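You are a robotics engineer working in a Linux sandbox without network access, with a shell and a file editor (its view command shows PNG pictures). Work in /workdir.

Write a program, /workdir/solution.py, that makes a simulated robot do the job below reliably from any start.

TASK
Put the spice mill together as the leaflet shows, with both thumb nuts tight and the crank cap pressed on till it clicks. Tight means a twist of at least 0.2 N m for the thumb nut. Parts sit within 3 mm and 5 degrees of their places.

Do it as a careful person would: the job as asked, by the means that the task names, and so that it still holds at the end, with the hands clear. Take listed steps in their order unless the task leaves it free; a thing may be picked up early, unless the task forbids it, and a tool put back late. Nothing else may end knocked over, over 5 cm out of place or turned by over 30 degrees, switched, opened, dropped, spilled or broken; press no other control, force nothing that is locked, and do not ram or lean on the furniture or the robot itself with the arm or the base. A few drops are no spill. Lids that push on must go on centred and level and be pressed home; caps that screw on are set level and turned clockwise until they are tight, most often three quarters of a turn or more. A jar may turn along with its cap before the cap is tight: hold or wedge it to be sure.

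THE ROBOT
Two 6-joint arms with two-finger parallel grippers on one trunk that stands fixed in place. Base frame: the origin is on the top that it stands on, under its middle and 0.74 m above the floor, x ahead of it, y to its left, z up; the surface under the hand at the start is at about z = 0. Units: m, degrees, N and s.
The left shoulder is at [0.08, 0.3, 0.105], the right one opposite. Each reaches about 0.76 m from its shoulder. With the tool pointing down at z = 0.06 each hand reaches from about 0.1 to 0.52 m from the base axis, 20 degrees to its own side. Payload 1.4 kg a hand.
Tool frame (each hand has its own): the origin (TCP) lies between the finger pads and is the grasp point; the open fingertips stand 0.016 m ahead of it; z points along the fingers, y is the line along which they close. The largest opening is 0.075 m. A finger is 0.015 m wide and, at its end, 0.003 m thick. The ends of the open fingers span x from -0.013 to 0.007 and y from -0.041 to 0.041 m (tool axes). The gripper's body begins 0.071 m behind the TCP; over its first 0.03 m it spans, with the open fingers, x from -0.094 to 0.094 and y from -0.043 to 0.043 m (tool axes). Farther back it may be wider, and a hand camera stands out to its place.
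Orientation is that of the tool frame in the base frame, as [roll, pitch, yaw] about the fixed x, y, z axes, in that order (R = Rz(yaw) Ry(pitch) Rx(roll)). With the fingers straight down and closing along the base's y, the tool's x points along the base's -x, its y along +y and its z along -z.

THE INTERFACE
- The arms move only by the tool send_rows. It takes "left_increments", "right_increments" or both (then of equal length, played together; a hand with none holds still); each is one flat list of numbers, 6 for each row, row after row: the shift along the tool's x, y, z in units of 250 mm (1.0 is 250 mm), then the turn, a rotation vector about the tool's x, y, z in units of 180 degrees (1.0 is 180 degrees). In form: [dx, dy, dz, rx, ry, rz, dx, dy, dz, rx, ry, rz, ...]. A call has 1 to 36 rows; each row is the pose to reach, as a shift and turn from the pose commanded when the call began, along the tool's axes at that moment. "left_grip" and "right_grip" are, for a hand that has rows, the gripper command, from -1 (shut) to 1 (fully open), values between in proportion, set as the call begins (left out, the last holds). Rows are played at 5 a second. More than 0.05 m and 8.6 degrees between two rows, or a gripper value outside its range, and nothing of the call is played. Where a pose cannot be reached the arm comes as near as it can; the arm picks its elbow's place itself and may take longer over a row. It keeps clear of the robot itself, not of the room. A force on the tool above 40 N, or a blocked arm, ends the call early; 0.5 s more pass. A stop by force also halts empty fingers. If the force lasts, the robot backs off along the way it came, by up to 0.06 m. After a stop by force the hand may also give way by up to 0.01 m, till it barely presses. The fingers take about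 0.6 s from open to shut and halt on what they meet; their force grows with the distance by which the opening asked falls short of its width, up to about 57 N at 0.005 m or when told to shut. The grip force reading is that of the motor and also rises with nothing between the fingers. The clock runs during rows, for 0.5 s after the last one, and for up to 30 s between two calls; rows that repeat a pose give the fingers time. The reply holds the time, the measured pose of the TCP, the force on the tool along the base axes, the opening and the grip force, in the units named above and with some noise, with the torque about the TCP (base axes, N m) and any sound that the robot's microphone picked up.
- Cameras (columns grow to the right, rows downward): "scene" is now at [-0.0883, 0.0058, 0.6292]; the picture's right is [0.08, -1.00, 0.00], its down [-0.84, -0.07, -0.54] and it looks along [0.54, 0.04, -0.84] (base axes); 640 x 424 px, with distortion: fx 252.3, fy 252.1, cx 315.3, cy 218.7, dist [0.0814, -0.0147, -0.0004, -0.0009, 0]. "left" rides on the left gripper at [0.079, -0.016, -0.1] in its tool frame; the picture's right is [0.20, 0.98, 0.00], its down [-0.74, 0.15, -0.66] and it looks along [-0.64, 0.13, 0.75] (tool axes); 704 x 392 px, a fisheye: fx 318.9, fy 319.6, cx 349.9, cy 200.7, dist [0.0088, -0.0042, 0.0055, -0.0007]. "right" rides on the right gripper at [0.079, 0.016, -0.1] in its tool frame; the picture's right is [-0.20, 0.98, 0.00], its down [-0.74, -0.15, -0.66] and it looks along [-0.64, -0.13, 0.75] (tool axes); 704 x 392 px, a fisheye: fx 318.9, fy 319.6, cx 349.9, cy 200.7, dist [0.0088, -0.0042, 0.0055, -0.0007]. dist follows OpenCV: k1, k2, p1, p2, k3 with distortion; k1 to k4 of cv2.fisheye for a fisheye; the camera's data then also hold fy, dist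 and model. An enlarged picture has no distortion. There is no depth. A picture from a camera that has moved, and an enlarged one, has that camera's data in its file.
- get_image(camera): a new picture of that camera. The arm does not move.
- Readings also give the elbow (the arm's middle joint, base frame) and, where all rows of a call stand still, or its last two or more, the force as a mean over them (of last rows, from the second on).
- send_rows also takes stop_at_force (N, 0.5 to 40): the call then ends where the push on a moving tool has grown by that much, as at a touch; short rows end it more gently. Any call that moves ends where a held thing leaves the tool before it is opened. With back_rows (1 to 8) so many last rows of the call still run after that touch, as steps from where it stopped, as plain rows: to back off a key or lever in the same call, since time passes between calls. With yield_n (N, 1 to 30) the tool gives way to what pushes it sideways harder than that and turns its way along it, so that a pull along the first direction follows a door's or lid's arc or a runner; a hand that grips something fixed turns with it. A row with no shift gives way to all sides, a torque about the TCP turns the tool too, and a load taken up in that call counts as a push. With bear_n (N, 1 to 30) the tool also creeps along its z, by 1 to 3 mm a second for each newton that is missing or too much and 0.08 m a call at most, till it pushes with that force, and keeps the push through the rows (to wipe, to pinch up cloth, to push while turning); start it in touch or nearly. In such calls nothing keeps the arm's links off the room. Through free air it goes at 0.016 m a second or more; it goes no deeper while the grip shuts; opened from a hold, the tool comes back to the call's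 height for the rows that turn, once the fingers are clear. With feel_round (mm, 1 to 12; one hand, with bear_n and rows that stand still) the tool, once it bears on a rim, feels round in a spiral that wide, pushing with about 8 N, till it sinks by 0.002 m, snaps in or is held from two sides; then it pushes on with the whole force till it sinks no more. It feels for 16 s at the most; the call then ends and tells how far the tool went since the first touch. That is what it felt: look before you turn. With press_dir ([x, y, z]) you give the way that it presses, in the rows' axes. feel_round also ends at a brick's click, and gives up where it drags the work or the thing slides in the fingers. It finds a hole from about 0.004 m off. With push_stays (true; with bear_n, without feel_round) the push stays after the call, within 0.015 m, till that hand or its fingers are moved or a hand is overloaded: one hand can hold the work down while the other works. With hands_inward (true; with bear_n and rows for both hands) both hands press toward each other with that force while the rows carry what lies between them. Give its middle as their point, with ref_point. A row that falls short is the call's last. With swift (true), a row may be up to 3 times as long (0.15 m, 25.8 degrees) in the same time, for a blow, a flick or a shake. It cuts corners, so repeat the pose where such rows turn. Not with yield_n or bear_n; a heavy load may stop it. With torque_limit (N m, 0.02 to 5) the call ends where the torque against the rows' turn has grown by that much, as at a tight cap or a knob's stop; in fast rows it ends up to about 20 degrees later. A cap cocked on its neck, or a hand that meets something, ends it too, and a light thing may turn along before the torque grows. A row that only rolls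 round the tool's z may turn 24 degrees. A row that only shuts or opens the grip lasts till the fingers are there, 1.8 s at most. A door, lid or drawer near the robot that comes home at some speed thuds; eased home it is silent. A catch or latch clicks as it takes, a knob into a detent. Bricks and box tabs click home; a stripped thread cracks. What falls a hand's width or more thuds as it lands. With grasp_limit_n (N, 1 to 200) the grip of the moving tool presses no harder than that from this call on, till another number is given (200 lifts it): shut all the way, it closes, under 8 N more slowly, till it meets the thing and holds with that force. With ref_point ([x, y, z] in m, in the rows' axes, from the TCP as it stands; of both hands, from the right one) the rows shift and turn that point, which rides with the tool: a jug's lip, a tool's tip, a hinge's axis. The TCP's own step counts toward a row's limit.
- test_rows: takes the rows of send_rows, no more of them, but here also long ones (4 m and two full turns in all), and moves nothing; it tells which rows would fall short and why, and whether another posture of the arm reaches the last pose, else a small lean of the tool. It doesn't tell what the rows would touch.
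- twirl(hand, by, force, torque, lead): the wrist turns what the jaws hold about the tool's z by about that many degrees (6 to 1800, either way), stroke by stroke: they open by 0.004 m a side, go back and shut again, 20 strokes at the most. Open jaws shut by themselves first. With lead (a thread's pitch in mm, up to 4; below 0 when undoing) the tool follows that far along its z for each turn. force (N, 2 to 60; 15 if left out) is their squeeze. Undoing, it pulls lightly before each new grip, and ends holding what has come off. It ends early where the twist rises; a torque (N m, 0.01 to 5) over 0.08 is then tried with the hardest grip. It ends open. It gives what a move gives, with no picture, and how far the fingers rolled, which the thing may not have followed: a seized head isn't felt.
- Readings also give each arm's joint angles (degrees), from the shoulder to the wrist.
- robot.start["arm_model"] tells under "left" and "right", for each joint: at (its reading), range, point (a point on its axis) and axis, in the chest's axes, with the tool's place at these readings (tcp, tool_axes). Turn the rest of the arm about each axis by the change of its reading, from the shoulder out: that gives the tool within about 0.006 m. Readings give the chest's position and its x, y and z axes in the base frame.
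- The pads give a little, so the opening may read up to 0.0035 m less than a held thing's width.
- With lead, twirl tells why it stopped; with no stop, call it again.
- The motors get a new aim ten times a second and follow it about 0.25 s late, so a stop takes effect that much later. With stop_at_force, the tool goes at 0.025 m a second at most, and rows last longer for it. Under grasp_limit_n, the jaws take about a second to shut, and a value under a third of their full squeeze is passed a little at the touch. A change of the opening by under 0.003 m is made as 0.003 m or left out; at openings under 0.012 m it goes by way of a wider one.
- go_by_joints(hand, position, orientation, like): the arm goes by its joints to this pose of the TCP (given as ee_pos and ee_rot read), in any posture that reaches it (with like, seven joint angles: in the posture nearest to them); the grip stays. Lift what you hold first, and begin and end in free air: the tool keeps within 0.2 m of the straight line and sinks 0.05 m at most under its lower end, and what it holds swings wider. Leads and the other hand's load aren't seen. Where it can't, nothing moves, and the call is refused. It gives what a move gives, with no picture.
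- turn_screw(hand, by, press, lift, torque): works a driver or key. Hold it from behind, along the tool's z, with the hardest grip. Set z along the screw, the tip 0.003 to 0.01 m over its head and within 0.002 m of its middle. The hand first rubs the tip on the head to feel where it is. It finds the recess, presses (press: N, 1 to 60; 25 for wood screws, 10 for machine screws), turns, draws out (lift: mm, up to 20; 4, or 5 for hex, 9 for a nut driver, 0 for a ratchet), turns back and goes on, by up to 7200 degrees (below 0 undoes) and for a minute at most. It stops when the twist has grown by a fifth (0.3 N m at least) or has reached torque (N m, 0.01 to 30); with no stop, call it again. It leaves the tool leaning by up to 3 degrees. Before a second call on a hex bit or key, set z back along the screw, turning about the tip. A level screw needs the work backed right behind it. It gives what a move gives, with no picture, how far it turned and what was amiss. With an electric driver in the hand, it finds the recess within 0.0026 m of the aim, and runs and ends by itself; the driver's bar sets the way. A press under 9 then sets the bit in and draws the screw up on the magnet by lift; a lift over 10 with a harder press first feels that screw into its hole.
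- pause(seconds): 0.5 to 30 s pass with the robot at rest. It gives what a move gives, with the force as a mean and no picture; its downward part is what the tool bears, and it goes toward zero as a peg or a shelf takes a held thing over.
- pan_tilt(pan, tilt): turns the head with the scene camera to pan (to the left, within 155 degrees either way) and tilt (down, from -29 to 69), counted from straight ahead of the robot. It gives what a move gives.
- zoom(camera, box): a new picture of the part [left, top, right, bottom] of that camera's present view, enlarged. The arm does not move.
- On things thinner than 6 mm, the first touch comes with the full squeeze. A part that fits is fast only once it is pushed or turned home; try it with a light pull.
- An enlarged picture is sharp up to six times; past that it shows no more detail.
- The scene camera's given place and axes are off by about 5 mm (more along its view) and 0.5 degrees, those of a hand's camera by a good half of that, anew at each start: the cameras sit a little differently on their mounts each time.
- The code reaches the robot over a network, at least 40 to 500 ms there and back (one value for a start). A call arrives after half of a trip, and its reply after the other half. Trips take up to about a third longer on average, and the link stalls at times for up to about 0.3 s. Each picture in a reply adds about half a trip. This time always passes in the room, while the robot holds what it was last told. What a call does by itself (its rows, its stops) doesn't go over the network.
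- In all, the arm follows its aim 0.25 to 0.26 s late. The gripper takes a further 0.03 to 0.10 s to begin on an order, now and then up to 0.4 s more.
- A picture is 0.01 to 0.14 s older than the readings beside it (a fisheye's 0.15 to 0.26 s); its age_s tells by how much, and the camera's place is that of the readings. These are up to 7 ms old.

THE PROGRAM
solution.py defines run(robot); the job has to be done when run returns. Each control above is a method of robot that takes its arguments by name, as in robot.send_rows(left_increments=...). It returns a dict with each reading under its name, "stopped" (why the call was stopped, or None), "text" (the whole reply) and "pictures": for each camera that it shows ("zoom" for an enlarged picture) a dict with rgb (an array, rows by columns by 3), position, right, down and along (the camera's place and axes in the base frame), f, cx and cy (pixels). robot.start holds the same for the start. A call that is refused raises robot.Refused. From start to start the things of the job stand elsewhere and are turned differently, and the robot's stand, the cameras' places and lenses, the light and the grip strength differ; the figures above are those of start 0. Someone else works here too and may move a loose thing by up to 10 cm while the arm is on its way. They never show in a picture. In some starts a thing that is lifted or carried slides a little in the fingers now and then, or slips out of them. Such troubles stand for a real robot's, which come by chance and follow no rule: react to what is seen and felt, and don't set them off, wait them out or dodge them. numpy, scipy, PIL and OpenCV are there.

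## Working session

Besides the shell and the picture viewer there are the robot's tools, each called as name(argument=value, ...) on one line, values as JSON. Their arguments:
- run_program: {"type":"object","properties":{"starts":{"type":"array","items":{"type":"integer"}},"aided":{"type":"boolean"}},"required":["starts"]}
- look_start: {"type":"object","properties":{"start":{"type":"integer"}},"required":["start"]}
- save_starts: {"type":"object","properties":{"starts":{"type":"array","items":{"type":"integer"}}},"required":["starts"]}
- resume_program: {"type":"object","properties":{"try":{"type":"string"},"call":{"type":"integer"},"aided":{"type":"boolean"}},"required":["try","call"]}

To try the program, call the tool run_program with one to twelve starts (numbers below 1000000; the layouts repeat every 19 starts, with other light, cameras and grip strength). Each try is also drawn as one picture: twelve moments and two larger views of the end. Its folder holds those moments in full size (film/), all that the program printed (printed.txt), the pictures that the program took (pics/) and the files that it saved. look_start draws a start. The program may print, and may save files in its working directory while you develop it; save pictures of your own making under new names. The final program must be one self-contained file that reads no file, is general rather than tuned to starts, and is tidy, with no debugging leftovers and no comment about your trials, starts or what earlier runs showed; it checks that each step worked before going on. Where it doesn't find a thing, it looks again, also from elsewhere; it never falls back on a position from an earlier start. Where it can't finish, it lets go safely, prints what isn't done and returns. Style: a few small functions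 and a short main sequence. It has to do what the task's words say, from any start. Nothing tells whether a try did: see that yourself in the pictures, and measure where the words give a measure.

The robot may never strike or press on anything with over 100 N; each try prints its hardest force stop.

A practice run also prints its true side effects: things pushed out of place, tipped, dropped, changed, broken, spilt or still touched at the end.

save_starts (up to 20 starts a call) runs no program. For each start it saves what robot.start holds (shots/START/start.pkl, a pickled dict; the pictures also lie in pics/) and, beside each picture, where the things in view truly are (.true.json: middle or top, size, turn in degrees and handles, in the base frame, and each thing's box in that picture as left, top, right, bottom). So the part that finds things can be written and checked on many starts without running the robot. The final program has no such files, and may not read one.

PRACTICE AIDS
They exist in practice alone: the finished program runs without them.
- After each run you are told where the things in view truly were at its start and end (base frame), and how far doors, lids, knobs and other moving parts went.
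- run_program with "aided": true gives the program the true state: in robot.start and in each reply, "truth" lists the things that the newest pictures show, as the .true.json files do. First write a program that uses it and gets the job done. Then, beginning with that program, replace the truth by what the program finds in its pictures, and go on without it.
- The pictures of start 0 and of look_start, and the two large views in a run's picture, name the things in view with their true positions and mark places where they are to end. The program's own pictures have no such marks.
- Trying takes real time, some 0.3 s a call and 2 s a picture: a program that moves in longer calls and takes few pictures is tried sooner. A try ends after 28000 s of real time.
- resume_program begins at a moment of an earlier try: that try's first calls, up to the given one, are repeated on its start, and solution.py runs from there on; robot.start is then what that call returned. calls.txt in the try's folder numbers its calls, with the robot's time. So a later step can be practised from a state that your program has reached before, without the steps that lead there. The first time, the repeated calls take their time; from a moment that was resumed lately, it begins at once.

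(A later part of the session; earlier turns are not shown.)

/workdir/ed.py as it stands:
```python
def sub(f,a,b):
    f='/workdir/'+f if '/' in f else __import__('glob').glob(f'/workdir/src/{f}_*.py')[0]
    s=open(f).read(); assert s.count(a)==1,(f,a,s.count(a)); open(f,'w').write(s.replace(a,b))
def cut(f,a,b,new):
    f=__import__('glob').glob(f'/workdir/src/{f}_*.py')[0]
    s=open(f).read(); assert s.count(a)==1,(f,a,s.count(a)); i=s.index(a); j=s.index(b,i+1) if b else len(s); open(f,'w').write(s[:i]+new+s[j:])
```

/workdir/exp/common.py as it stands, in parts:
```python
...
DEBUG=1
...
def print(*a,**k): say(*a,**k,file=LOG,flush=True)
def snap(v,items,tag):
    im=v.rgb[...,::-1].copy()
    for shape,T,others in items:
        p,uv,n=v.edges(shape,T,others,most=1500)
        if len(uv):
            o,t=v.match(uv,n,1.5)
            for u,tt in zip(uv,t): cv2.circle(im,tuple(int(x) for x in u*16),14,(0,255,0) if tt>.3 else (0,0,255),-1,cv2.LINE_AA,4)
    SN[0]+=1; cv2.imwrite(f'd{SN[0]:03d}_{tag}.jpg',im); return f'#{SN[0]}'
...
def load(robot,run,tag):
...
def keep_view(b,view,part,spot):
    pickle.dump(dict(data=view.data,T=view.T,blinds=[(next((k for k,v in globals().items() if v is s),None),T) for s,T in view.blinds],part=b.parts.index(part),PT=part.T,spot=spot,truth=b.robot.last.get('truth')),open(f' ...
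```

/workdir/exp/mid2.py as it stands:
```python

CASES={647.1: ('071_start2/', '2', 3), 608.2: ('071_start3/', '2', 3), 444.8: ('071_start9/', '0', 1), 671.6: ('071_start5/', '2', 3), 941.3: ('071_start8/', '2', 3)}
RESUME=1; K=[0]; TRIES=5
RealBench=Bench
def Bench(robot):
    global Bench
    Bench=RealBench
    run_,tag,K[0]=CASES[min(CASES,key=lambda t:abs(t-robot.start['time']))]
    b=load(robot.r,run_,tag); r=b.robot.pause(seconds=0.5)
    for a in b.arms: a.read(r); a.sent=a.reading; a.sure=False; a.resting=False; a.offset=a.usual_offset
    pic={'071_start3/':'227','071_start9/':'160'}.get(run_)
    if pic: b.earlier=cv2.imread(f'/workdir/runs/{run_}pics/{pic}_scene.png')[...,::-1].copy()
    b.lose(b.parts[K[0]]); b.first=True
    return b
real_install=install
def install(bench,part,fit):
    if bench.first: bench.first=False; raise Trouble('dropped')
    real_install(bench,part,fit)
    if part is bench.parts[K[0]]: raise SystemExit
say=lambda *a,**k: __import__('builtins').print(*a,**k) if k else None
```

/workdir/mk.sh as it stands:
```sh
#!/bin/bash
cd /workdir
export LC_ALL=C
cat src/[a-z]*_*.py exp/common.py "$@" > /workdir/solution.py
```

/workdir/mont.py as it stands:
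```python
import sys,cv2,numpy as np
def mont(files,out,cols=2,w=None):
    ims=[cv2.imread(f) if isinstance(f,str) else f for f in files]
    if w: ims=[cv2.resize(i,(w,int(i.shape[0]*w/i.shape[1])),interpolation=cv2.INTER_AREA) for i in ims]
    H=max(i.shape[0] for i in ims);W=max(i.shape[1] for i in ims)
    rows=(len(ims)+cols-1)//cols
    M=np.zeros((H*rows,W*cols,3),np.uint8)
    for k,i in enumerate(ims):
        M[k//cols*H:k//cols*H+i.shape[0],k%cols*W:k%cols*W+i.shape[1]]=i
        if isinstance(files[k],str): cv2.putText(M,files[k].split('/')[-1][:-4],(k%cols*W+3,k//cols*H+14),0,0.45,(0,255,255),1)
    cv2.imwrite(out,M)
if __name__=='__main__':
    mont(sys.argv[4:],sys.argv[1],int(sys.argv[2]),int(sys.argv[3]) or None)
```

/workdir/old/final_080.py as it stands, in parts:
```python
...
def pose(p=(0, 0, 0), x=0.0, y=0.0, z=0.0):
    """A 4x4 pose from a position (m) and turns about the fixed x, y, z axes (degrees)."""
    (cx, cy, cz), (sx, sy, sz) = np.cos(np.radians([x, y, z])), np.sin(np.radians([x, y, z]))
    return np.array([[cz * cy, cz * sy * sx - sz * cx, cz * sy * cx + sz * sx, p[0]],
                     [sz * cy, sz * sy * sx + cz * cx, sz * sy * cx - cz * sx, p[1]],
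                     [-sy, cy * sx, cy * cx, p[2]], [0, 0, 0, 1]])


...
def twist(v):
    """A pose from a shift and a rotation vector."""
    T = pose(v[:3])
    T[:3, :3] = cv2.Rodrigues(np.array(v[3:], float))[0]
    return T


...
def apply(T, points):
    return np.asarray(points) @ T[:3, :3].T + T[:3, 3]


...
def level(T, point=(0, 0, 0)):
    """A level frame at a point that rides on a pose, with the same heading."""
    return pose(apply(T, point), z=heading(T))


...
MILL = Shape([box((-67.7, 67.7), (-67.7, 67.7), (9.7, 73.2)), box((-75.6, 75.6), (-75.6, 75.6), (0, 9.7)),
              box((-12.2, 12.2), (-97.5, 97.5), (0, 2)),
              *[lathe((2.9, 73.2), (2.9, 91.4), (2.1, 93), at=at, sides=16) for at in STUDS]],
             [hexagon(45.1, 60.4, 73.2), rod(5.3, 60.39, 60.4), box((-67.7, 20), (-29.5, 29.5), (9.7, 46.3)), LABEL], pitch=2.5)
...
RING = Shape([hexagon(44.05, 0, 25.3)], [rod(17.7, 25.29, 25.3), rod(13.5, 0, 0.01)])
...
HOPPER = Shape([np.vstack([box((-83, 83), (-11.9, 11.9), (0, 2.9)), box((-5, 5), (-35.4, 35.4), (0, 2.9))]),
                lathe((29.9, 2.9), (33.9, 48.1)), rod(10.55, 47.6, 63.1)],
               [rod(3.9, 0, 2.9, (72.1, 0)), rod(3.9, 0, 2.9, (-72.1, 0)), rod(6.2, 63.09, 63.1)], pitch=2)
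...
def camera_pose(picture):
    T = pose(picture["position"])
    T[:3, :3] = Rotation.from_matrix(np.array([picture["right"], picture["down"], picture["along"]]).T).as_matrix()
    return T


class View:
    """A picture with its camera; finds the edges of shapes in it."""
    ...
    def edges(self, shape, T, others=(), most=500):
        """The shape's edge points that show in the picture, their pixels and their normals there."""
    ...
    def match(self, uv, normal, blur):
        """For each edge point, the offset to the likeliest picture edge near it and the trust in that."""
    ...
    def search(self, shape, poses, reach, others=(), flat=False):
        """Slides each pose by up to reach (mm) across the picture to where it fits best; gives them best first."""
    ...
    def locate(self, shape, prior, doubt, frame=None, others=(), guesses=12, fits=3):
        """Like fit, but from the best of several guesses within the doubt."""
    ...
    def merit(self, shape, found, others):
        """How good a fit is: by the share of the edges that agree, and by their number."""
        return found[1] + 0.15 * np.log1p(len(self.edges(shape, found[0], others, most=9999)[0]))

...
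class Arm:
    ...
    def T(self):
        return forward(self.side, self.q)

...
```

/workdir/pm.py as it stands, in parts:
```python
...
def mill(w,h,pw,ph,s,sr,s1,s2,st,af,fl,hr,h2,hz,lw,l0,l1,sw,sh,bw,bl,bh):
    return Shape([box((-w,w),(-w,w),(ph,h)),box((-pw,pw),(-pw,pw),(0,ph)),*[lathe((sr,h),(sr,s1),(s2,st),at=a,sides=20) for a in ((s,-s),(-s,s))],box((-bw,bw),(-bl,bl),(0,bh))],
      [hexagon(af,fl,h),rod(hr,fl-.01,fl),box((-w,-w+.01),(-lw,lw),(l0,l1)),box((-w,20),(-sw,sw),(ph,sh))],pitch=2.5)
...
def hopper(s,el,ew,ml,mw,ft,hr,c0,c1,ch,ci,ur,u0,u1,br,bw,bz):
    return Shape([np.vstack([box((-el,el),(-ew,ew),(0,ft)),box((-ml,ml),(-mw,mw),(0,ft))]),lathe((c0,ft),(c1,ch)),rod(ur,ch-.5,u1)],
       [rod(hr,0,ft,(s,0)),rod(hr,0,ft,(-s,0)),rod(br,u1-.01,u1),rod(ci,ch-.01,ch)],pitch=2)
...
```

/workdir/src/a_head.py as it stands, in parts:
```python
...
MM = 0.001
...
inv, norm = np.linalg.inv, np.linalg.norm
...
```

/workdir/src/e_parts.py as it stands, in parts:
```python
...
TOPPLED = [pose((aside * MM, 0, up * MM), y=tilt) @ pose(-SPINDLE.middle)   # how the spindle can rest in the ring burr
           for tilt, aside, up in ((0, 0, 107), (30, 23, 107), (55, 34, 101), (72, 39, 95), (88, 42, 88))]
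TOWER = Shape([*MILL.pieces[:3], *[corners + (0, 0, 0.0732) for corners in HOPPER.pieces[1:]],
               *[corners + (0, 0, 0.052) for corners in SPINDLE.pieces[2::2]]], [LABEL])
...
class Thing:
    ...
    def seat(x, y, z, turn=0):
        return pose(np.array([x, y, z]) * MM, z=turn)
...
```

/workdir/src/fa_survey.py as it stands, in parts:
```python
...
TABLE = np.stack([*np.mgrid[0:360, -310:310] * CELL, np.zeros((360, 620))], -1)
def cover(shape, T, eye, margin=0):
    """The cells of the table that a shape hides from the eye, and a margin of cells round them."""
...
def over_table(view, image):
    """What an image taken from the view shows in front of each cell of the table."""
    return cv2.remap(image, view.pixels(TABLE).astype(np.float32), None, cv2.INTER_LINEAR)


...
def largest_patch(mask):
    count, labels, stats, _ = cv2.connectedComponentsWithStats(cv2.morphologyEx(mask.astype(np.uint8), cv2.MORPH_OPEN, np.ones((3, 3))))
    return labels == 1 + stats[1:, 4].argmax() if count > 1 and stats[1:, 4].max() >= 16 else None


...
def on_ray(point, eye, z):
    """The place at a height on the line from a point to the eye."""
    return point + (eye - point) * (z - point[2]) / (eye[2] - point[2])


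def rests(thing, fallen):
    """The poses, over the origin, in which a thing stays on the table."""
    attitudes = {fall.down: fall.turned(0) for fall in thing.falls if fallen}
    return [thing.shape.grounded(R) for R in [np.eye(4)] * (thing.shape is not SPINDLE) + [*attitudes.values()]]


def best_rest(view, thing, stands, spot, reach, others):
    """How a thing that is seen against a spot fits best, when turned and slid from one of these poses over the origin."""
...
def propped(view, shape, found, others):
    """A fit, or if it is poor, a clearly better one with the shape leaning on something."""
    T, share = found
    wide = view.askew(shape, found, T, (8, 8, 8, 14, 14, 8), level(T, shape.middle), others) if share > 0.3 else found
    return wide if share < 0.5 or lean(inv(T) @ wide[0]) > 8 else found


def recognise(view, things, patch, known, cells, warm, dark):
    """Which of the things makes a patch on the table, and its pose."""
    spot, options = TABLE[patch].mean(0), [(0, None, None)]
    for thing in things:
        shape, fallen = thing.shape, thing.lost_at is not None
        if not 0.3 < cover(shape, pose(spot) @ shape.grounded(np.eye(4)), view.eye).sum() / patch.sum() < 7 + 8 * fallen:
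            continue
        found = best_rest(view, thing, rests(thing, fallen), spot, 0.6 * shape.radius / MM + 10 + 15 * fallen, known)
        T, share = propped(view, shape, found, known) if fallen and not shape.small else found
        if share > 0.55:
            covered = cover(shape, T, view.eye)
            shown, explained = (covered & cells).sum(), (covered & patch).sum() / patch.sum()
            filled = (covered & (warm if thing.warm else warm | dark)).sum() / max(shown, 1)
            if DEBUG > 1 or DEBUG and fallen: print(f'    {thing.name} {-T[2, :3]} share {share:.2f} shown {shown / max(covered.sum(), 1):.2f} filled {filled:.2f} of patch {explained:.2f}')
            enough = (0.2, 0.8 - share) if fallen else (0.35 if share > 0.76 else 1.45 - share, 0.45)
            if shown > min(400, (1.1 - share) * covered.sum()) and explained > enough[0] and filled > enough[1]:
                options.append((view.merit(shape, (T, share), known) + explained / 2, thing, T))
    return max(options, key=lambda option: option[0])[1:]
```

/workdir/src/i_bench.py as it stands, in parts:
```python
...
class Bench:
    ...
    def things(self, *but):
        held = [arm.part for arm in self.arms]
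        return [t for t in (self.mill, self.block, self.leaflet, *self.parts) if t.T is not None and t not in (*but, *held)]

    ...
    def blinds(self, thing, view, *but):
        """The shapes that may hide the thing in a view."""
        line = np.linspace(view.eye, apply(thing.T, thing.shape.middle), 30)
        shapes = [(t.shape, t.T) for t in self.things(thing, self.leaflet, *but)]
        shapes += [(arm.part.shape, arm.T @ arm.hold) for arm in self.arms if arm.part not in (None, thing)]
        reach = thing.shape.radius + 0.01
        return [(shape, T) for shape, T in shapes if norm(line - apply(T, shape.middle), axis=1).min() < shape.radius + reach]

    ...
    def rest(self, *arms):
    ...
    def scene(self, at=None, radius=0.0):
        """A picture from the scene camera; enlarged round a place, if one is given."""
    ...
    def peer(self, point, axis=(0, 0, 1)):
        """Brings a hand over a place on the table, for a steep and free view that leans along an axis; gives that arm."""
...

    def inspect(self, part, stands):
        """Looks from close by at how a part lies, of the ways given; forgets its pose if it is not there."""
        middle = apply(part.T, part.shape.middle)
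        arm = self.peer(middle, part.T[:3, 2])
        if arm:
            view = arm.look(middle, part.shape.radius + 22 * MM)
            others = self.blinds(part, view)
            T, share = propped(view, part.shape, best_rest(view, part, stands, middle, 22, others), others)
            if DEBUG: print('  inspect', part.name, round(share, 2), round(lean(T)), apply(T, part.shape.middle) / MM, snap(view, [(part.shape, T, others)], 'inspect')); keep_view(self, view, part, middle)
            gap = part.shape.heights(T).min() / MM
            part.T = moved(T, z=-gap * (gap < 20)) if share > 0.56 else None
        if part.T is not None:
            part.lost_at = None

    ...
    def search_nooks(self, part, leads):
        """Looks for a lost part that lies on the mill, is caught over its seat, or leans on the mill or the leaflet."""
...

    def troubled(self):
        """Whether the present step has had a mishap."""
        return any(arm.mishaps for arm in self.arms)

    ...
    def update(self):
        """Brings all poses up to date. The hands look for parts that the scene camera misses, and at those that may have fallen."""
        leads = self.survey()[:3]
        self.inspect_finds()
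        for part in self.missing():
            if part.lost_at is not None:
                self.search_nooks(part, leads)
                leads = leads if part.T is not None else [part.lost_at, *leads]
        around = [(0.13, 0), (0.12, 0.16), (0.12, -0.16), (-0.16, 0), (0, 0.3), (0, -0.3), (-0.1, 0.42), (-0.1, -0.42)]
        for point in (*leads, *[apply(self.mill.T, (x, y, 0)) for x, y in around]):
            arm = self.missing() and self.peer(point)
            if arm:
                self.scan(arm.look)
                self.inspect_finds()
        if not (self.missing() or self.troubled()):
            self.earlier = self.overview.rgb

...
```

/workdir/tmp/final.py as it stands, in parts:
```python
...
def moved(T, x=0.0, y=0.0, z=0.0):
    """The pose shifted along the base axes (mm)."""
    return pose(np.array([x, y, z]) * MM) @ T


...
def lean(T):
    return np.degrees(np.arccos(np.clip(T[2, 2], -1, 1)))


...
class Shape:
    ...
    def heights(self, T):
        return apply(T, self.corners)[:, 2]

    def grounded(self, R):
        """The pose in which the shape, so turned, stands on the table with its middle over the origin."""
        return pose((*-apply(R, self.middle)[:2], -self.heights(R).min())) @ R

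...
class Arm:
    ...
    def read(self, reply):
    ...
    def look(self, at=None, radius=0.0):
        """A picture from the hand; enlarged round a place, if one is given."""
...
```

```bash
cd /workdir && cat > /tmp/tb.py <<'E'
import sys,json,time; sys.path.insert(0,'/workdir/old')
from final_080 import *
def V(f):
    d=json.load(open(f+'.json')); d['rgb']=cv2.imread(f+'.png')[...,::-1].copy(); return View(d,camera_pose(d))
def draw(v,shape,T,others,name):
    im=v.rgb[...,::-1].copy(); p,uv,n=v.edges(shape,T,others,most=1500); o,t=v.match(uv,n,1.5)
    for u,tt in zip(uv,t): cv2.circle(im,tuple(int(x) for x in u*16),14,(0,255,0) if tt>.3 else (0,0,255),-1,cv2.LINE_AA,4)
    cv2.imwrite(name,im)
def tumbled(view, shape, middle, others, N=500, K=8):
    poses=[twist((*middle,*turn))@pose(-shape.middle) for turn in Rotation.random(N,random_state=0).as_rotvec()]
    fits=[view.locate(shape,T,(10,10,10,10,10,10),level(T,shape.middle),others,guesses=30,fits=2) for T in view.search(shape,poses,30,others)[:K]]
    return max(fits,key=lambda f:view.merit(shape,f,others))
if __name__=='__main__':
  for f,shape,mid,others in [('runs/083_start3/pics/342_zoom',HOPPER,(0.41,-0.08,0.075),[(MILL,pose((0.325,-0.02,0)))]),
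      ('runs/083_start3/pics/342_zoom',HOPPER,(0.43,-0.08,0.04),[(MILL,pose((0.325,-0.02,0)))]),
      ('runs/081_start9/pics/250_zoom',RING,(0.47,0.45,0.022),[]),('runs/081_start9/pics/253_zoom',RING,(0.48,0.46,0.022),[]),('runs/081_start9/pics/263_zoom',RING,(0.47,0.46,0.022),[]),
      ('runs/083_start3/pics/341_zoom',HOPPER,(0.06,-0.5,0.04),[])]:
    v=V(f); t=time.time(); T,s=tumbled(v,shape,np.array(mid),others)
    print(f,round(s,2),apply(T,shape.middle).round(3),T[2,:3].round(2),round(time.time()-t,1)); draw(v,shape,T,others,f'/tmp/t_{f[-8:-5]}_{mid[2]}.png')
E
python3 /tmp/tb.py && python3 mont.py /tmp/m.png 3 420 /tmp/t_*.png
```

```text
runs/083_start3/pics/342_zoom 0.89 [ 0.405 -0.081  0.073] [0.59 0.52 0.61] 4.1
runs/083_start3/pics/342_zoom 0.84 [ 0.408 -0.081  0.07 ] [-0.75  0.24  0.61] 3.6
runs/081_start9/pics/250_zoom 0.92 [0.47  0.451 0.03 ] [-0.61  0.74  0.28] 1.6
runs/081_start9/pics/253_zoom 0.68 [0.512 0.475 0.053] [-0.63  0.33  0.7 ] 1.8
runs/081_start9/pics/263_zoom 0.56 [0.503 0.469 0.048] [ 0.63  0.76 -0.14] 1.8
runs/083_start3/pics/341_zoom 0.52 [ 0.068 -0.474  0.023] [-0.5  -0.75 -0.43] 2.9
```

View /tmp/m.png

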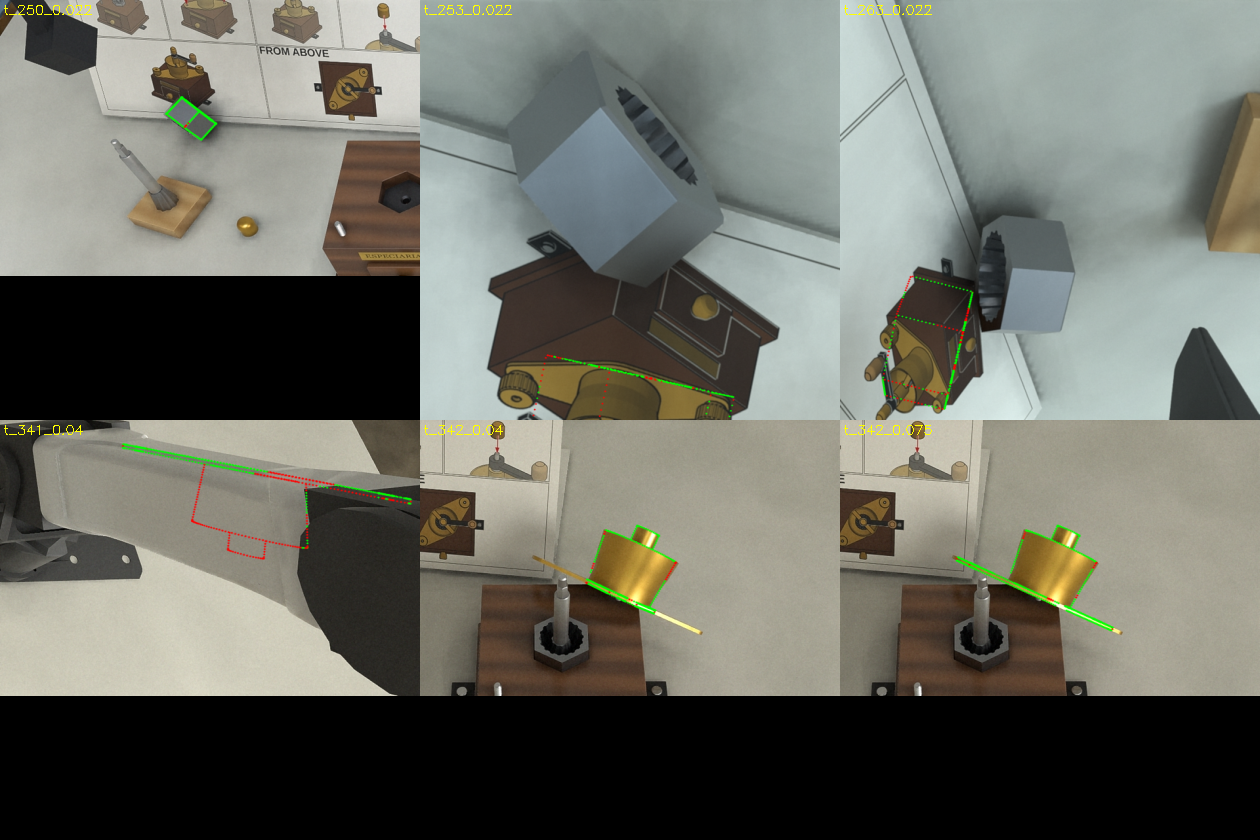

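```bash
cd /workdir && python3 - <<'E'
from ed import *
sub('fa','''def recognise(''','''def tumbled(view, shape, middle, others):
    """How a shape fits best that may lie any way near a place."""
    poses = [twist((*middle, *turn)) @ pose(-shape.middle) for turn in Rotation.random(500, random_state=0).as_rotvec()]
    starts = view.search(shape, poses, 30, others)[:8]
    fits = [view.locate(shape, T, (10,) * 6, level(T, shape.middle), others, guesses=30, fits=2) for T in starts]
    return max(fits, key=lambda fit: view.merit(shape, fit, others))


def recognise(''')
cut('i','    def inspect(self, part, stands):','    def troubled(self):','''    def inspect(self, part, stands=None):
        """Looks from close by at how a part lies, of the ways given or about as thought; forgets its pose if it is not there."""
        shape, middle = part.shape, apply(part.T, part.shape.middle)
        arm = self.peer(middle, part.T[:3, 2])
        if not arm:
            return False
        view = arm.look(middle, shape.radius + 22 * MM)
        others = self.blinds(part, view)
        if stands:
            T, share = propped(view, shape, best_rest(view, part, stands, middle, 22, others), others)
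        else:
            guesses = [part.T @ pose(z=turn) for turn in range(0, 360 // part.turns, 20)]
            fits = [view.locate(shape, T, (10, 10, 14, 8, 8, 8), level(T, shape.middle), others, guesses=40) for T in guesses]
            T, share = max(fits, key=lambda fit: view.merit(shape, fit, others))
        if DEBUG: print('  inspect', part.name, round(share, 2), round(lean(T)), apply(T, part.shape.middle) / MM, snap(view, [(part.shape, T, others)], 'inspect')); keep_view(self, view, part, middle)
        gap = shape.heights(T).min() / MM
        part.T, part.lost_at = (moved(T, z=-gap * (gap < (20 if stands else 8))), None) if share > 0.56 else (None, part.lost_at)
        return share > 0.56

    def inspect_finds(self):
        for part in self.parts:
            if part.T is not None and part.lost_at is not None:
                self.inspect(part, rests(part, True))
                part.lost_at = part.lost_at if part.T is None else None

    def changed(self, cells, most):
        """The places behind the largest patches of these cells of the table that look other than before."""
        view, spots = self.overview, []
        change = abs(np.log(over_table(view, view.rgb) + 20.0) - np.log(over_table(view, self.earlier) + 20.0)).max(2)
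        cells = cells & (change > 0.25)
        while len(spots) < most and (patch := largest_patch(cells)) is not None:
            spots.append(TABLE[patch].mean(0))
            cells &= ~patch
        return spots

    def search_mill(self, part):
        """Looks for a lost part that lies on the mill or is caught over its seat; tells whether it is there."""
        shape, eye, topped = part.shape, self.overview.eye, self.hopper.fitted
        part.T = self.mill.T @ part.seat
        if part is self.spindle and self.inspect(part, TOPPLED):
            return True
        spots = self.changed(cover(TOWER, self.mill.T, eye), 1) + [apply(self.mill.T, (0, 0, 0.14))] * topped
        lying = [[moved(T, z=z) for T in rests(part, True)] for z in (73.2, 121.3)[:1 + topped]]
        caught = [moved(shape.grounded(R), z=part.seat[2, 3] / MM + part.entry[2] / 4) for R in (np.eye(4), pose(x=40), pose(y=40))]
        for spot, stands in itertools.product(spots, (*lying, caught)):
            part.T = pose(on_ray(spot, eye, apply(stands[0], shape.middle)[2]) * (1, 1, 0)) @ stands[0]
            if self.inspect(part, stands):
                return True
        return False

    def search_changes(self, part):
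        """Looks for a lost part that leans or hangs somewhere, wherever the scene has changed; tells whether it is found."""
        self.rest(*self.arms)
        eye, shape, finds = self.overview.eye, part.shape, []
        others = [(t.shape, t.T) for t in self.things(part, self.leaflet)]
        for spot in self.changed(norm(TABLE - self.mill.T[:3, 3], axis=2) < 0.45, 5):
            middle = on_ray(spot, eye, 0.01 + 0.6 * shape.radius)
            finds.append(tumbled(view := self.scene(middle, shape.radius + 0.05), shape, middle, others))
            if DEBUG: print('  tumbled', spot, round(finds[-1][1], 2), apply(finds[-1][0], shape.middle), snap(view, [(shape, finds[-1][0], others)], 'tumbled'))
        part.T, share = max(finds, key=lambda found: found[1], default=(None, 0))
        return share > 0.72 and self.inspect(part)

''')
sub('i','''            if part.lost_at is not None:
                self.search_nooks(part, leads)
                leads = leads if part.T is not None else [part.lost_at, *leads]
''','''            if part.lost_at is not None and not (self.search_mill(part) or self.search_changes(part)):
                part.T, leads = None, [part.lost_at, *leads]
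''')
s=open('src/i_bench.py').read().replace("tumbled(view := self.scene(middle, shape.radius + 0.05), shape, middle, others))","tumbled(view, shape, middle, others))").replace("            finds.append(tumbled(view,","            view = self.scene(middle, shape.radius + 0.05)\n            finds.append(tumbled(view,")
open('src/i_bench.py','w').write(s)
E
./mk.sh exp/mid2.py; grep -n "inspect(" src/*.py | cut -c1-150
```

```text
src/i_bench.py:152:    def inspect(self, part, stands=None):
src/i_bench.py:174:                self.inspect(part, rests(part, True))
src/i_bench.py:191:        if part is self.spindle and self.inspect(part, TOPPLED):
src/i_bench.py:198:            if self.inspect(part, stands):
src/i_bench.py:213:        return share > 0.72 and self.inspect(part)
```

resume_program(try="071_start3", call=278)

```text
start 3: the program ran to its end; ended at 1016 s after 156 calls; force stops 0; side effects: none; picture: runs/084_start3/film.png
truly, at the start (base frame, m): mill drawer middle [0.306, 0.155, 0.02], turned -95.0 degrees; ring burr middle [0.147, 0.193, 0.013], turned -107.0 degrees; burr spindle middle [0.334, 0.295, 0.063], turned -103.0 degrees; brass hopper middle [0.427, -0.169, 0.032], turned 39.0 degrees; mill crank middle [0.198, -0.121, 0.016], turned -44.0 degrees; thumb nut middle [0.211, 0.078, 0.009], turned 63.0 degrees; thumb nut middle [0.42, -0.364, 0.009], turned -179.0 degrees; crank cap middle [0.255, 0.261, 0.009], turned 131.0 degrees; spindle block middle [0.334, 0.295, 0.008], turned -103.0 degrees; leaflet middle [0.578, 0.182, 0.133], turned -97.0 degrees
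truly, at the end (base frame, m): mill drawer middle [0.29, -0.019, 0.029], turned -90.0 degrees; ring burr middle [0.325, -0.02, 0.073], turned -150.0 degrees; burr spindle middle [0.325, -0.02, 0.107], turned -152.0 degrees; brass hopper middle [0.325, -0.021, 0.106], turned 135.0 degrees; mill crank middle [0.198, -0.121, 0.016], turned -44.0 degrees; thumb nut middle [0.211, 0.078, 0.009], turned 63.0 degrees; thumb nut middle [0.42, -0.364, 0.009], turned -179.0 degrees; crank cap middle [0.255, 0.261, 0.009], turned 131.0 degrees; leaflet middle [0.578, 0.182, 0.133], turned -97.0 degrees; spindle block middle [0.333, 0.295, 0.008], turned -103.0 degrees
```

```bash
cd /workdir; grep -v "share.*merit\|check \|patch \|sight" runs/084_start3/log.txt | cut -c1-160 | head -70
```

```text
   NOTE 197 send_rows right hand out of reach, approached as far as the arm can: row 6 (row 6: joint 4 at its end (1 is at the shoulder); short by 0.009 m and 0
Mishap: dropped.
   NOTE 199 send_rows right hand out of reach, approached as far as the arm can: row 2 (row 2: joint 4 at its end (1 is at the shoulder); short by 0.01 m and 1.
  inspect hopper 0.44 88 [372.93 -27.58 121.74] #6
  inspect hopper 0.17 1 [355.78 -60.34 126.83] #7
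  tumbled [ 0.46 -0.14  0.  ] 0.9 [ 0.42 -0.08  0.07] #8
  tumbled [0.51 0.   0.  ] 0.73 [ 0.45 -0.05  0.07] #9
  tumbled [ 0.45 -0.01  0.  ] 0.79 [ 0.38 -0.02  0.05] #10
  tumbled [0.5  0.02 0.  ] 0.74 [0.45 0.08 0.08] #11
  inspect hopper 0.84 52 [414.63 -86.93  84.85] #12
  spot spindle 0.72 [-0.22 -0.02  0.11  0.66  0.04 -0.31] #14
  confirm spindle True [-0.22 -0.02  0.11  0.66  0.04 -0.31]
turn hopper (0.17, 1, -0.115) 8.6 right tilts 22 51 lean 52 16 [ 0.39 -0.07] [ 0.31 -0.26]
turn hopper (0.17, 1, -0.115) 8.6 right tilts 18 45 lean 52 16 [ 0.39 -0.07] [ 0.36 -0.24]
  spot hopper 0.85 [-1.97  4.74 -0.8   0.1  -0.14  0.25] #15
   far [-0.4   2.27  4.61  0.54 -0.79 -0.69]
  spot hopper 0.84 [ 1.14 -1.27  0.    0.03 -0.1  -0.18] #16
   near [ 0.28 -2.39  2.69 -0.08 -0.08 -0.44]
   at [-1.38  0.94  0.42  0.13  0.24 -0.15] [-0.9 -0.5  3. ]
Mishap: the hopper is not in the fingers.
  inspect hopper 0.36 82 [366.85 -36.92 112.41] #22
  inspect hopper 0.24 1 [356.14 -62.64 127.49] #23
  tumbled [ 0.46 -0.14  0.  ] 0.9 [ 0.42 -0.08  0.07] #24
  tumbled [0.51 0.   0.  ] 0.76 [0.45 0.02 0.07] #25
  tumbled [ 0.45 -0.01  0.  ] 0.8 [ 0.38 -0.02  0.05] #26
  tumbled [0.48 0.   0.  ] 0.75 [0.39 0.02 0.04] #27
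  inspect hopper 0.83 53 [415.26 -86.96  84.08] #28
  spot spindle 0.75 [-0.38  0.54 -0.12 -0.02  0.3  -1.18] #30
  confirm spindle True [-0.38  0.54 -0.12 -0.02  0.3  -1.18]
turn hopper (0.17, 1, -0.115) 6.3 right tilts 13 45 lean 53 16 [ 0.39 -0.07] [ 0.31 -0.28]
turn hopper (0.17, 1, -0.115) 4.9 right tilts 11 39 lean 53 16 [ 0.39 -0.07] [ 0.37 -0.25]
  spot hopper 0.86 [-2.31  4.32 -0.6   0.08 -0.27  0.22] #31
   far [-6.41  4.03  4.52  0.6  -0.12  0.44]
  spot hopper 0.85 [ 1.51 -1.88  0.71  0.23 -0.13 -0.13] #32
   near [ 0.15 -3.87  0.3   0.32 -0.34 -0.19]
   at [ 0.02  0.04 -0.68  0.08  0.33  0.15] [1.1 0.1 2.1]
  hold hopper 20.0 52.4N 0.86 [-0.23 -0.18  0.4  -0.64 -0.57 -0.19] [22.13 -0.08 23.98] #33
  hold hopper 20.0 52.2N 0.85 [ 0.11  0.38 -0.07  0.2  -0.08  0.06] [22.2   0.23 23.94] #34
  inspect hopper 0.81 1 [ 305.85 -272.16   31.83] #36
plan hopper 0.4 right21 24 -75
  spot hopper 0.82 [ 1.05  1.65 -4.46 -0.21 -0.65 -0.04] #37
   far [-2.22  5.47 -6.55 -0.16  0.7   0.13]
  spot hopper 0.86 [ 0.55 -0.14  0.02  0.02  0.    0.04] #38
   near [ 0.9  -0.26  4.18 -0.2  -0.42 -0.04]
   at [-0.73 -0.31  1.94 -0.15 -0.27  0.16] [ 0.  -1.   1.6]
  hold hopper 19.7 52.5N 0.86 [-1.92  0.05  0.41  0.31 -0.17  1.05] [ 6.84 -0.07 34.71] #39
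  hold hopper 19.7 52.1N 0.86 [-0.1   0.01  0.1  -0.02  0.08  0.16] [ 6.79 -0.03 34.8 ] #40
  align [  1.74  -3.39 -52.21   1.32  -0.97  -0.35]
  align [-1.02  0.94  0.26  0.32  0.85  0.49]
   dip (0, 0) [ 1.14 -0.36 -3.35 -1.18  0.04 -0.61] [0.1 0.7 0. ]
   advance 7.7 [-1.31 -2.97  4.   -0.62  0.62 -0.11] [3.4 4.7 1.8]
   advance 0.0 [-0.89 -2.3  -3.81 -0.66  0.7  -0.12] [ 4.8  3.1 -0.2]
  hold hopper 19.7 52.0N 0.85 [ 0.09  0.08 -0.1   0.16  0.09  0.21] [ 6.94 -0.02 34.68] #43
  align [-0.97  4.65  2.22  0.76 -1.63 -0.43]
  align [ 1.06  0.96  2.48 -0.2   1.04  0.7 ]
  align [-1.39  2.07  1.99 -1.14  0.42  0.01]
  align [ 0.06  1.28  2.29 -1.08  0.32 -0.21]
   dip (0, 0) [-0.63 -0.16 -8.85 -0.08  0.67  0.69] [-1.4  0.2 -1.7]
   advance 6.7 [-1.34  0.24  4.04  0.06  0.7   0.24] [4.2 4.4 1.4]
   advance 0.0 [-1.08  0.37  3.32  0.42 -0.33  0.22] [2.8 2.5 2.6]
   shake [-1.41 -0.09  2.47  0.25 -0.23  0.16] [-1.1 -0.4  2.4]
   advance 0.0 [ 0.63  0.07  2.59  0.34 -0.26  0.29] [-2.  -0.2  1.3]
   shake [ 0.01 -0.27  2.14  0.21 -0.21  0.36] [1.  2.1 5.4]
  spot hopper 0.81 [-0.15 -0.78  0.52  0.23 -0.37 -0.08] #49
  confirm hopper True [-0.15 -0.78  0.52  0.23 -0.37 -0.08]
CHECKPOINT 3 346 t 1013.7
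```

```bash
cd /workdir && python3 - <<'E'
from ed import *
cut('i','    def search_changes(self, part):','    def troubled(self):','''    def search_changes(self, part):
        """Looks for a lost part that leans or hangs somewhere, wherever the scene has changed; tells whether it is found."""
        self.rest(*self.arms)
        eye, shape, finds = self.overview.eye, part.shape, []
        others = [(t.shape, t.T) for t in self.things(part, self.leaflet)]
        for spot in self.changed(norm(TABLE - self.mill.T[:3, 3], axis=2) < 0.45, 5):
            middle = on_ray(spot, eye, 0.01 + 0.6 * shape.radius)
            view = self.scene(middle, shape.radius + 0.05)
            found = tumbled(view, shape, middle, others)
            if DEBUG: print('  tumbled', spot, round(found[1], 2), round(view.merit(shape, found, others), 2), apply(found[0], shape.middle), snap(view, [(shape, found[0], others)], 'tumbled'))
            finds += [(view.merit(shape, found, others), found[0])] * int(found[1] > 0.72)
        part.T = max(finds, key=lambda find: find[0], default=(0, None))[1]
        return part.T is not None and self.inspect(part)

''')
E
./mk.sh exp/mid2.py
```

```text
(no output)
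```

resume_program(try="071_start9", call=196)

```text
start 9: the program ran to its end; ended at 690 s after 98 calls; force stops 0; side effects: none; picture: runs/085_start9/film.png
truly, at the start (base frame, m): mill drawer middle [0.146, 0.148, 0.02], turned 152.0 degrees; ring burr middle [0.25, 0.506, 0.013], turned -67.0 degrees; burr spindle middle [0.354, 0.456, 0.063], turned -109.0 degrees; brass hopper middle [0.391, -0.121, 0.032], turned 126.0 degrees; mill crank middle [0.12, -0.155, 0.016], turned -70.0 degrees; thumb nut middle [0.269, 0.043, 0.009], turned 103.0 degrees; thumb nut middle [0.467, 0.076, 0.009], turned 146.0 degrees; crank cap middle [0.328, 0.364, 0.009], turned 15.0 degrees; leaflet middle [0.573, 0.367, 0.133], turned -94.0 degrees; spindle block middle [0.354, 0.456, 0.008], turned -109.0 degrees
truly, at the end (base frame, m): mill drawer middle [0.29, 0.179, 0.029], turned -90.0 degrees; ring burr middle [0.325, 0.18, 0.073], turned -90.0 degrees; burr spindle middle [0.354, 0.456, 0.063], turned -109.0 degrees; brass hopper middle [0.391, -0.121, 0.032], turned 126.0 degrees; mill crank middle [0.12, -0.155, 0.016], turned -70.0 degrees; thumb nut middle [0.269, 0.043, 0.009], turned 103.0 degrees; thumb nut middle [0.467, 0.076, 0.009], turned 146.0 degrees; crank cap middle [0.328, 0.364, 0.009], turned 15.0 degrees; spindle block middle [0.354, 0.456, 0.008], turned -109.0 degrees; leaflet middle [0.575, 0.367, 0.133], turned -94.0 degrees
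```

```bash
cd /workdir; grep -v "share.*merit\|check \|patch \|sight\|align\|advance" runs/085_start9/log.txt | cut -c1-160 | head -70
```

```text
Mishap: dropped.
  tumbled [0.51 0.46 0.  ] 0.92 1.8 [0.49 0.45 0.03] #3
  tumbled [0.28 0.52 0.  ] 0.1 0.99 [0.28 0.48 0.02] #4
  tumbled [0.52 0.3  0.  ] 0.83 1.72 [0.52 0.27 0.06] #5
  tumbled [0.61 0.29 0.  ] 0.83 1.72 [0.57 0.29 0.02] #6
  inspect ring burr 0.77 77 [485.15 452.98  26.24] #7
turn ring burr (0, 1, 0) -6.7 left tilts 42 20 lean 77 90 [0.48 0.46] [ 0.12 -0.01]
  spot ring burr 0.68 [-1.63 -2.29 -3.04  0.1   0.25  0.25] #8
   far [ 0.89 -0.97 -3.41  0.42  0.32 -0.07]
  spot ring burr 0.64 [ 0.35  1.06  0.54 -0.12 -0.27 -0.  ] #9
   near [-1.03  0.41 -0.9   0.03 -0.23 -0.35]
   at [-0.04  0.31 -0.01  0.24  0.01  0.4 ] [-4.4 -0.5  0.6]
  hold ring burr 49.8 58.8N 0.59 [-0.69  0.15  0.63 -0.15 -0.17  0.03] [ 0.15  0.18 10.16] #10
route margin -24.47906243801117
  hold ring burr 49.8 59.3N 0.59 [-0.1  -0.01  0.16  0.06  0.22  0.1 ] [ 0.09  0.16 10.31] #11
  inspect ring burr 0.75 91 [128.11   5.2   26.81] #13
turn ring burr (0, 1, 0) 8.6 left tilts 31 44 lean 91 16 [ 0.12 -0.  ] [ 0.19 -0.12]
  spot ring burr 0.75 [ 0.07 -3.97  3.13 -0.43 -1.05  0.23] #14
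   far [-3.23 -2.83  5.17 -0.38 -1.01  0.13]
  spot ring burr 0.73 [ 0.3  -0.65  0.39 -0.31 -0.12  0.08] #15
   near [-0.52  0.89  0.86  0.04 -0.04 -0.03]
   at [-0.42  0.31  0.71 -0.12  0.09 -0.42] [0.5 0.5 1.2]
  hold ring burr 50.2 58.7N 0.85 [ 3.35 -0.1  -1.31  0.63  0.44  0.44] [ 3.65 -0.21  9.1 ] #16
  hold ring burr 50.2 59.1N 0.87 [-0.02  0.13 -0.03 -0.33 -0.02 -0.18] [ 3.62 -0.03  9.08] #17
  inspect ring burr 0.68 1 [ 180.17 -124.2    11.6 ] #19
plan ring burr 8.6 left44 0 0
  spot ring burr 0.73 [ 7.08  4.86  8.13 -0.19 -0.74 -1.07] #20
   far [10.33  7.28  7.14 -0.35 -1.01 -0.66]
  spot ring burr 0.64 [-1.23 -2.37  1.09 -0.61 -0.02 -0.1 ] #21
   near [-2.18 -1.2   4.45 -0.93 -0.03  0.06]
   at [-1.06  0.55  1.2   0.11 -0.16  0.07] [ 1.9 -5.1  0.9]
  hold ring burr 43.3 58.9N 0.63 [ 0.05  0.2   0.18 -0.19  0.01  0.71] [-1.11  0.26 17.61] #22
  hold ring burr 43.3 58.4N 0.69 [ 0.18 -0.06 -0.23  0.01 -0.09  0.11] [-0.96  0.2  17.38] #23
   dip (0, 0) [ 0.56  0.57 -4.89  1.04  1.25 -0.41] [-1.9 -0.5 -1.9]
  spot ring burr 0.66 [-0.29 -0.28  0.75 -0.06 -0.07 -0.11] #29
  confirm ring burr True [-0.29 -0.28  0.75 -0.06 -0.07 -0.11]
CHECKPOINT 1 227 t 687.9
```

```bash
cd /workdir && python3 - <<'E'
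from ed import *
sub('i','''        part.T = max(finds, key=lambda find: find[0], default=(0, None))[1]
        return part.T is not None and self.inspect(part)
''','''        for _, part.T in sorted(finds, key=lambda find: -find[0])[:2]:
            if self.inspect(part):
                return True
        return False
''')
sub('i','for _, part.T in sorted(finds, key=lambda find: -find[0])[:2]:\n','for _, T in sorted(finds, key=lambda find: -find[0])[:2]:\n            part.T = T\n')
E
ls -d runs/071_*; fs=""; for d in runs/071_*; do f=$(ls $d/pics/*_scene.png | sort -V | tail -1); python3 -c "
import cv2;im=cv2.imread('$f')[60:360,60:580];cv2.imwrite('/tmp/e_$(basename $d).png',im)"; echo $d $(grep -a "Not done\|put together" $d/log.txt | cut -c1-60) "|" $(grep -a Mishap $d/log.txt | tail -1 | cut -c1-80); done; python3 mont.py /tmp/m.png 3 520 /tmp/e_071*.png
```

```text
runs/071_start0
runs/071_start1
runs/071_start12
runs/071_start14
runs/071_start18
runs/071_start2
runs/071_start3
runs/071_start4
runs/071_start5
runs/071_start6
runs/071_start8
runs/071_start9
runs/071_start0 | Mishap: the hopper is not to be found.
runs/071_start1 Not done: fit the hopper, fit the thumb nut, fit the thumb n | Mishap: no hand can take the hopper.
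runs/071_start12 | Mishap: the hopper is not to be found.
runs/071_start14 Not done: fit the hopper, fit the thumb nut, fit the thumb n | Mishap: no hand can take the hopper.
runs/071_start18 | Mishap: the hopper is not to be found.
runs/071_start2 Not done: fit the hopper, fit the thumb nut, fit the thumb n | Mishap: the hopper does not go in.
runs/071_start3 | Mishap: the hopper is not to be found.
runs/071_start4 | Mishap: the hopper does not go in.
runs/071_start5 Not done: fit the hopper, fit the thumb nut, fit the thumb n | Mishap: the hopper does not go in.
runs/071_start6 Not done: fit the hopper, fit the thumb nut, fit the thumb n | Mishap: no hand can take the hopper.
runs/071_start8 Not done: fit the hopper, fit the thumb nut, fit the thumb n | Mishap: the hopper does not go in.
runs/071_start9 | Mishap: the ring burr is not to be found.
```

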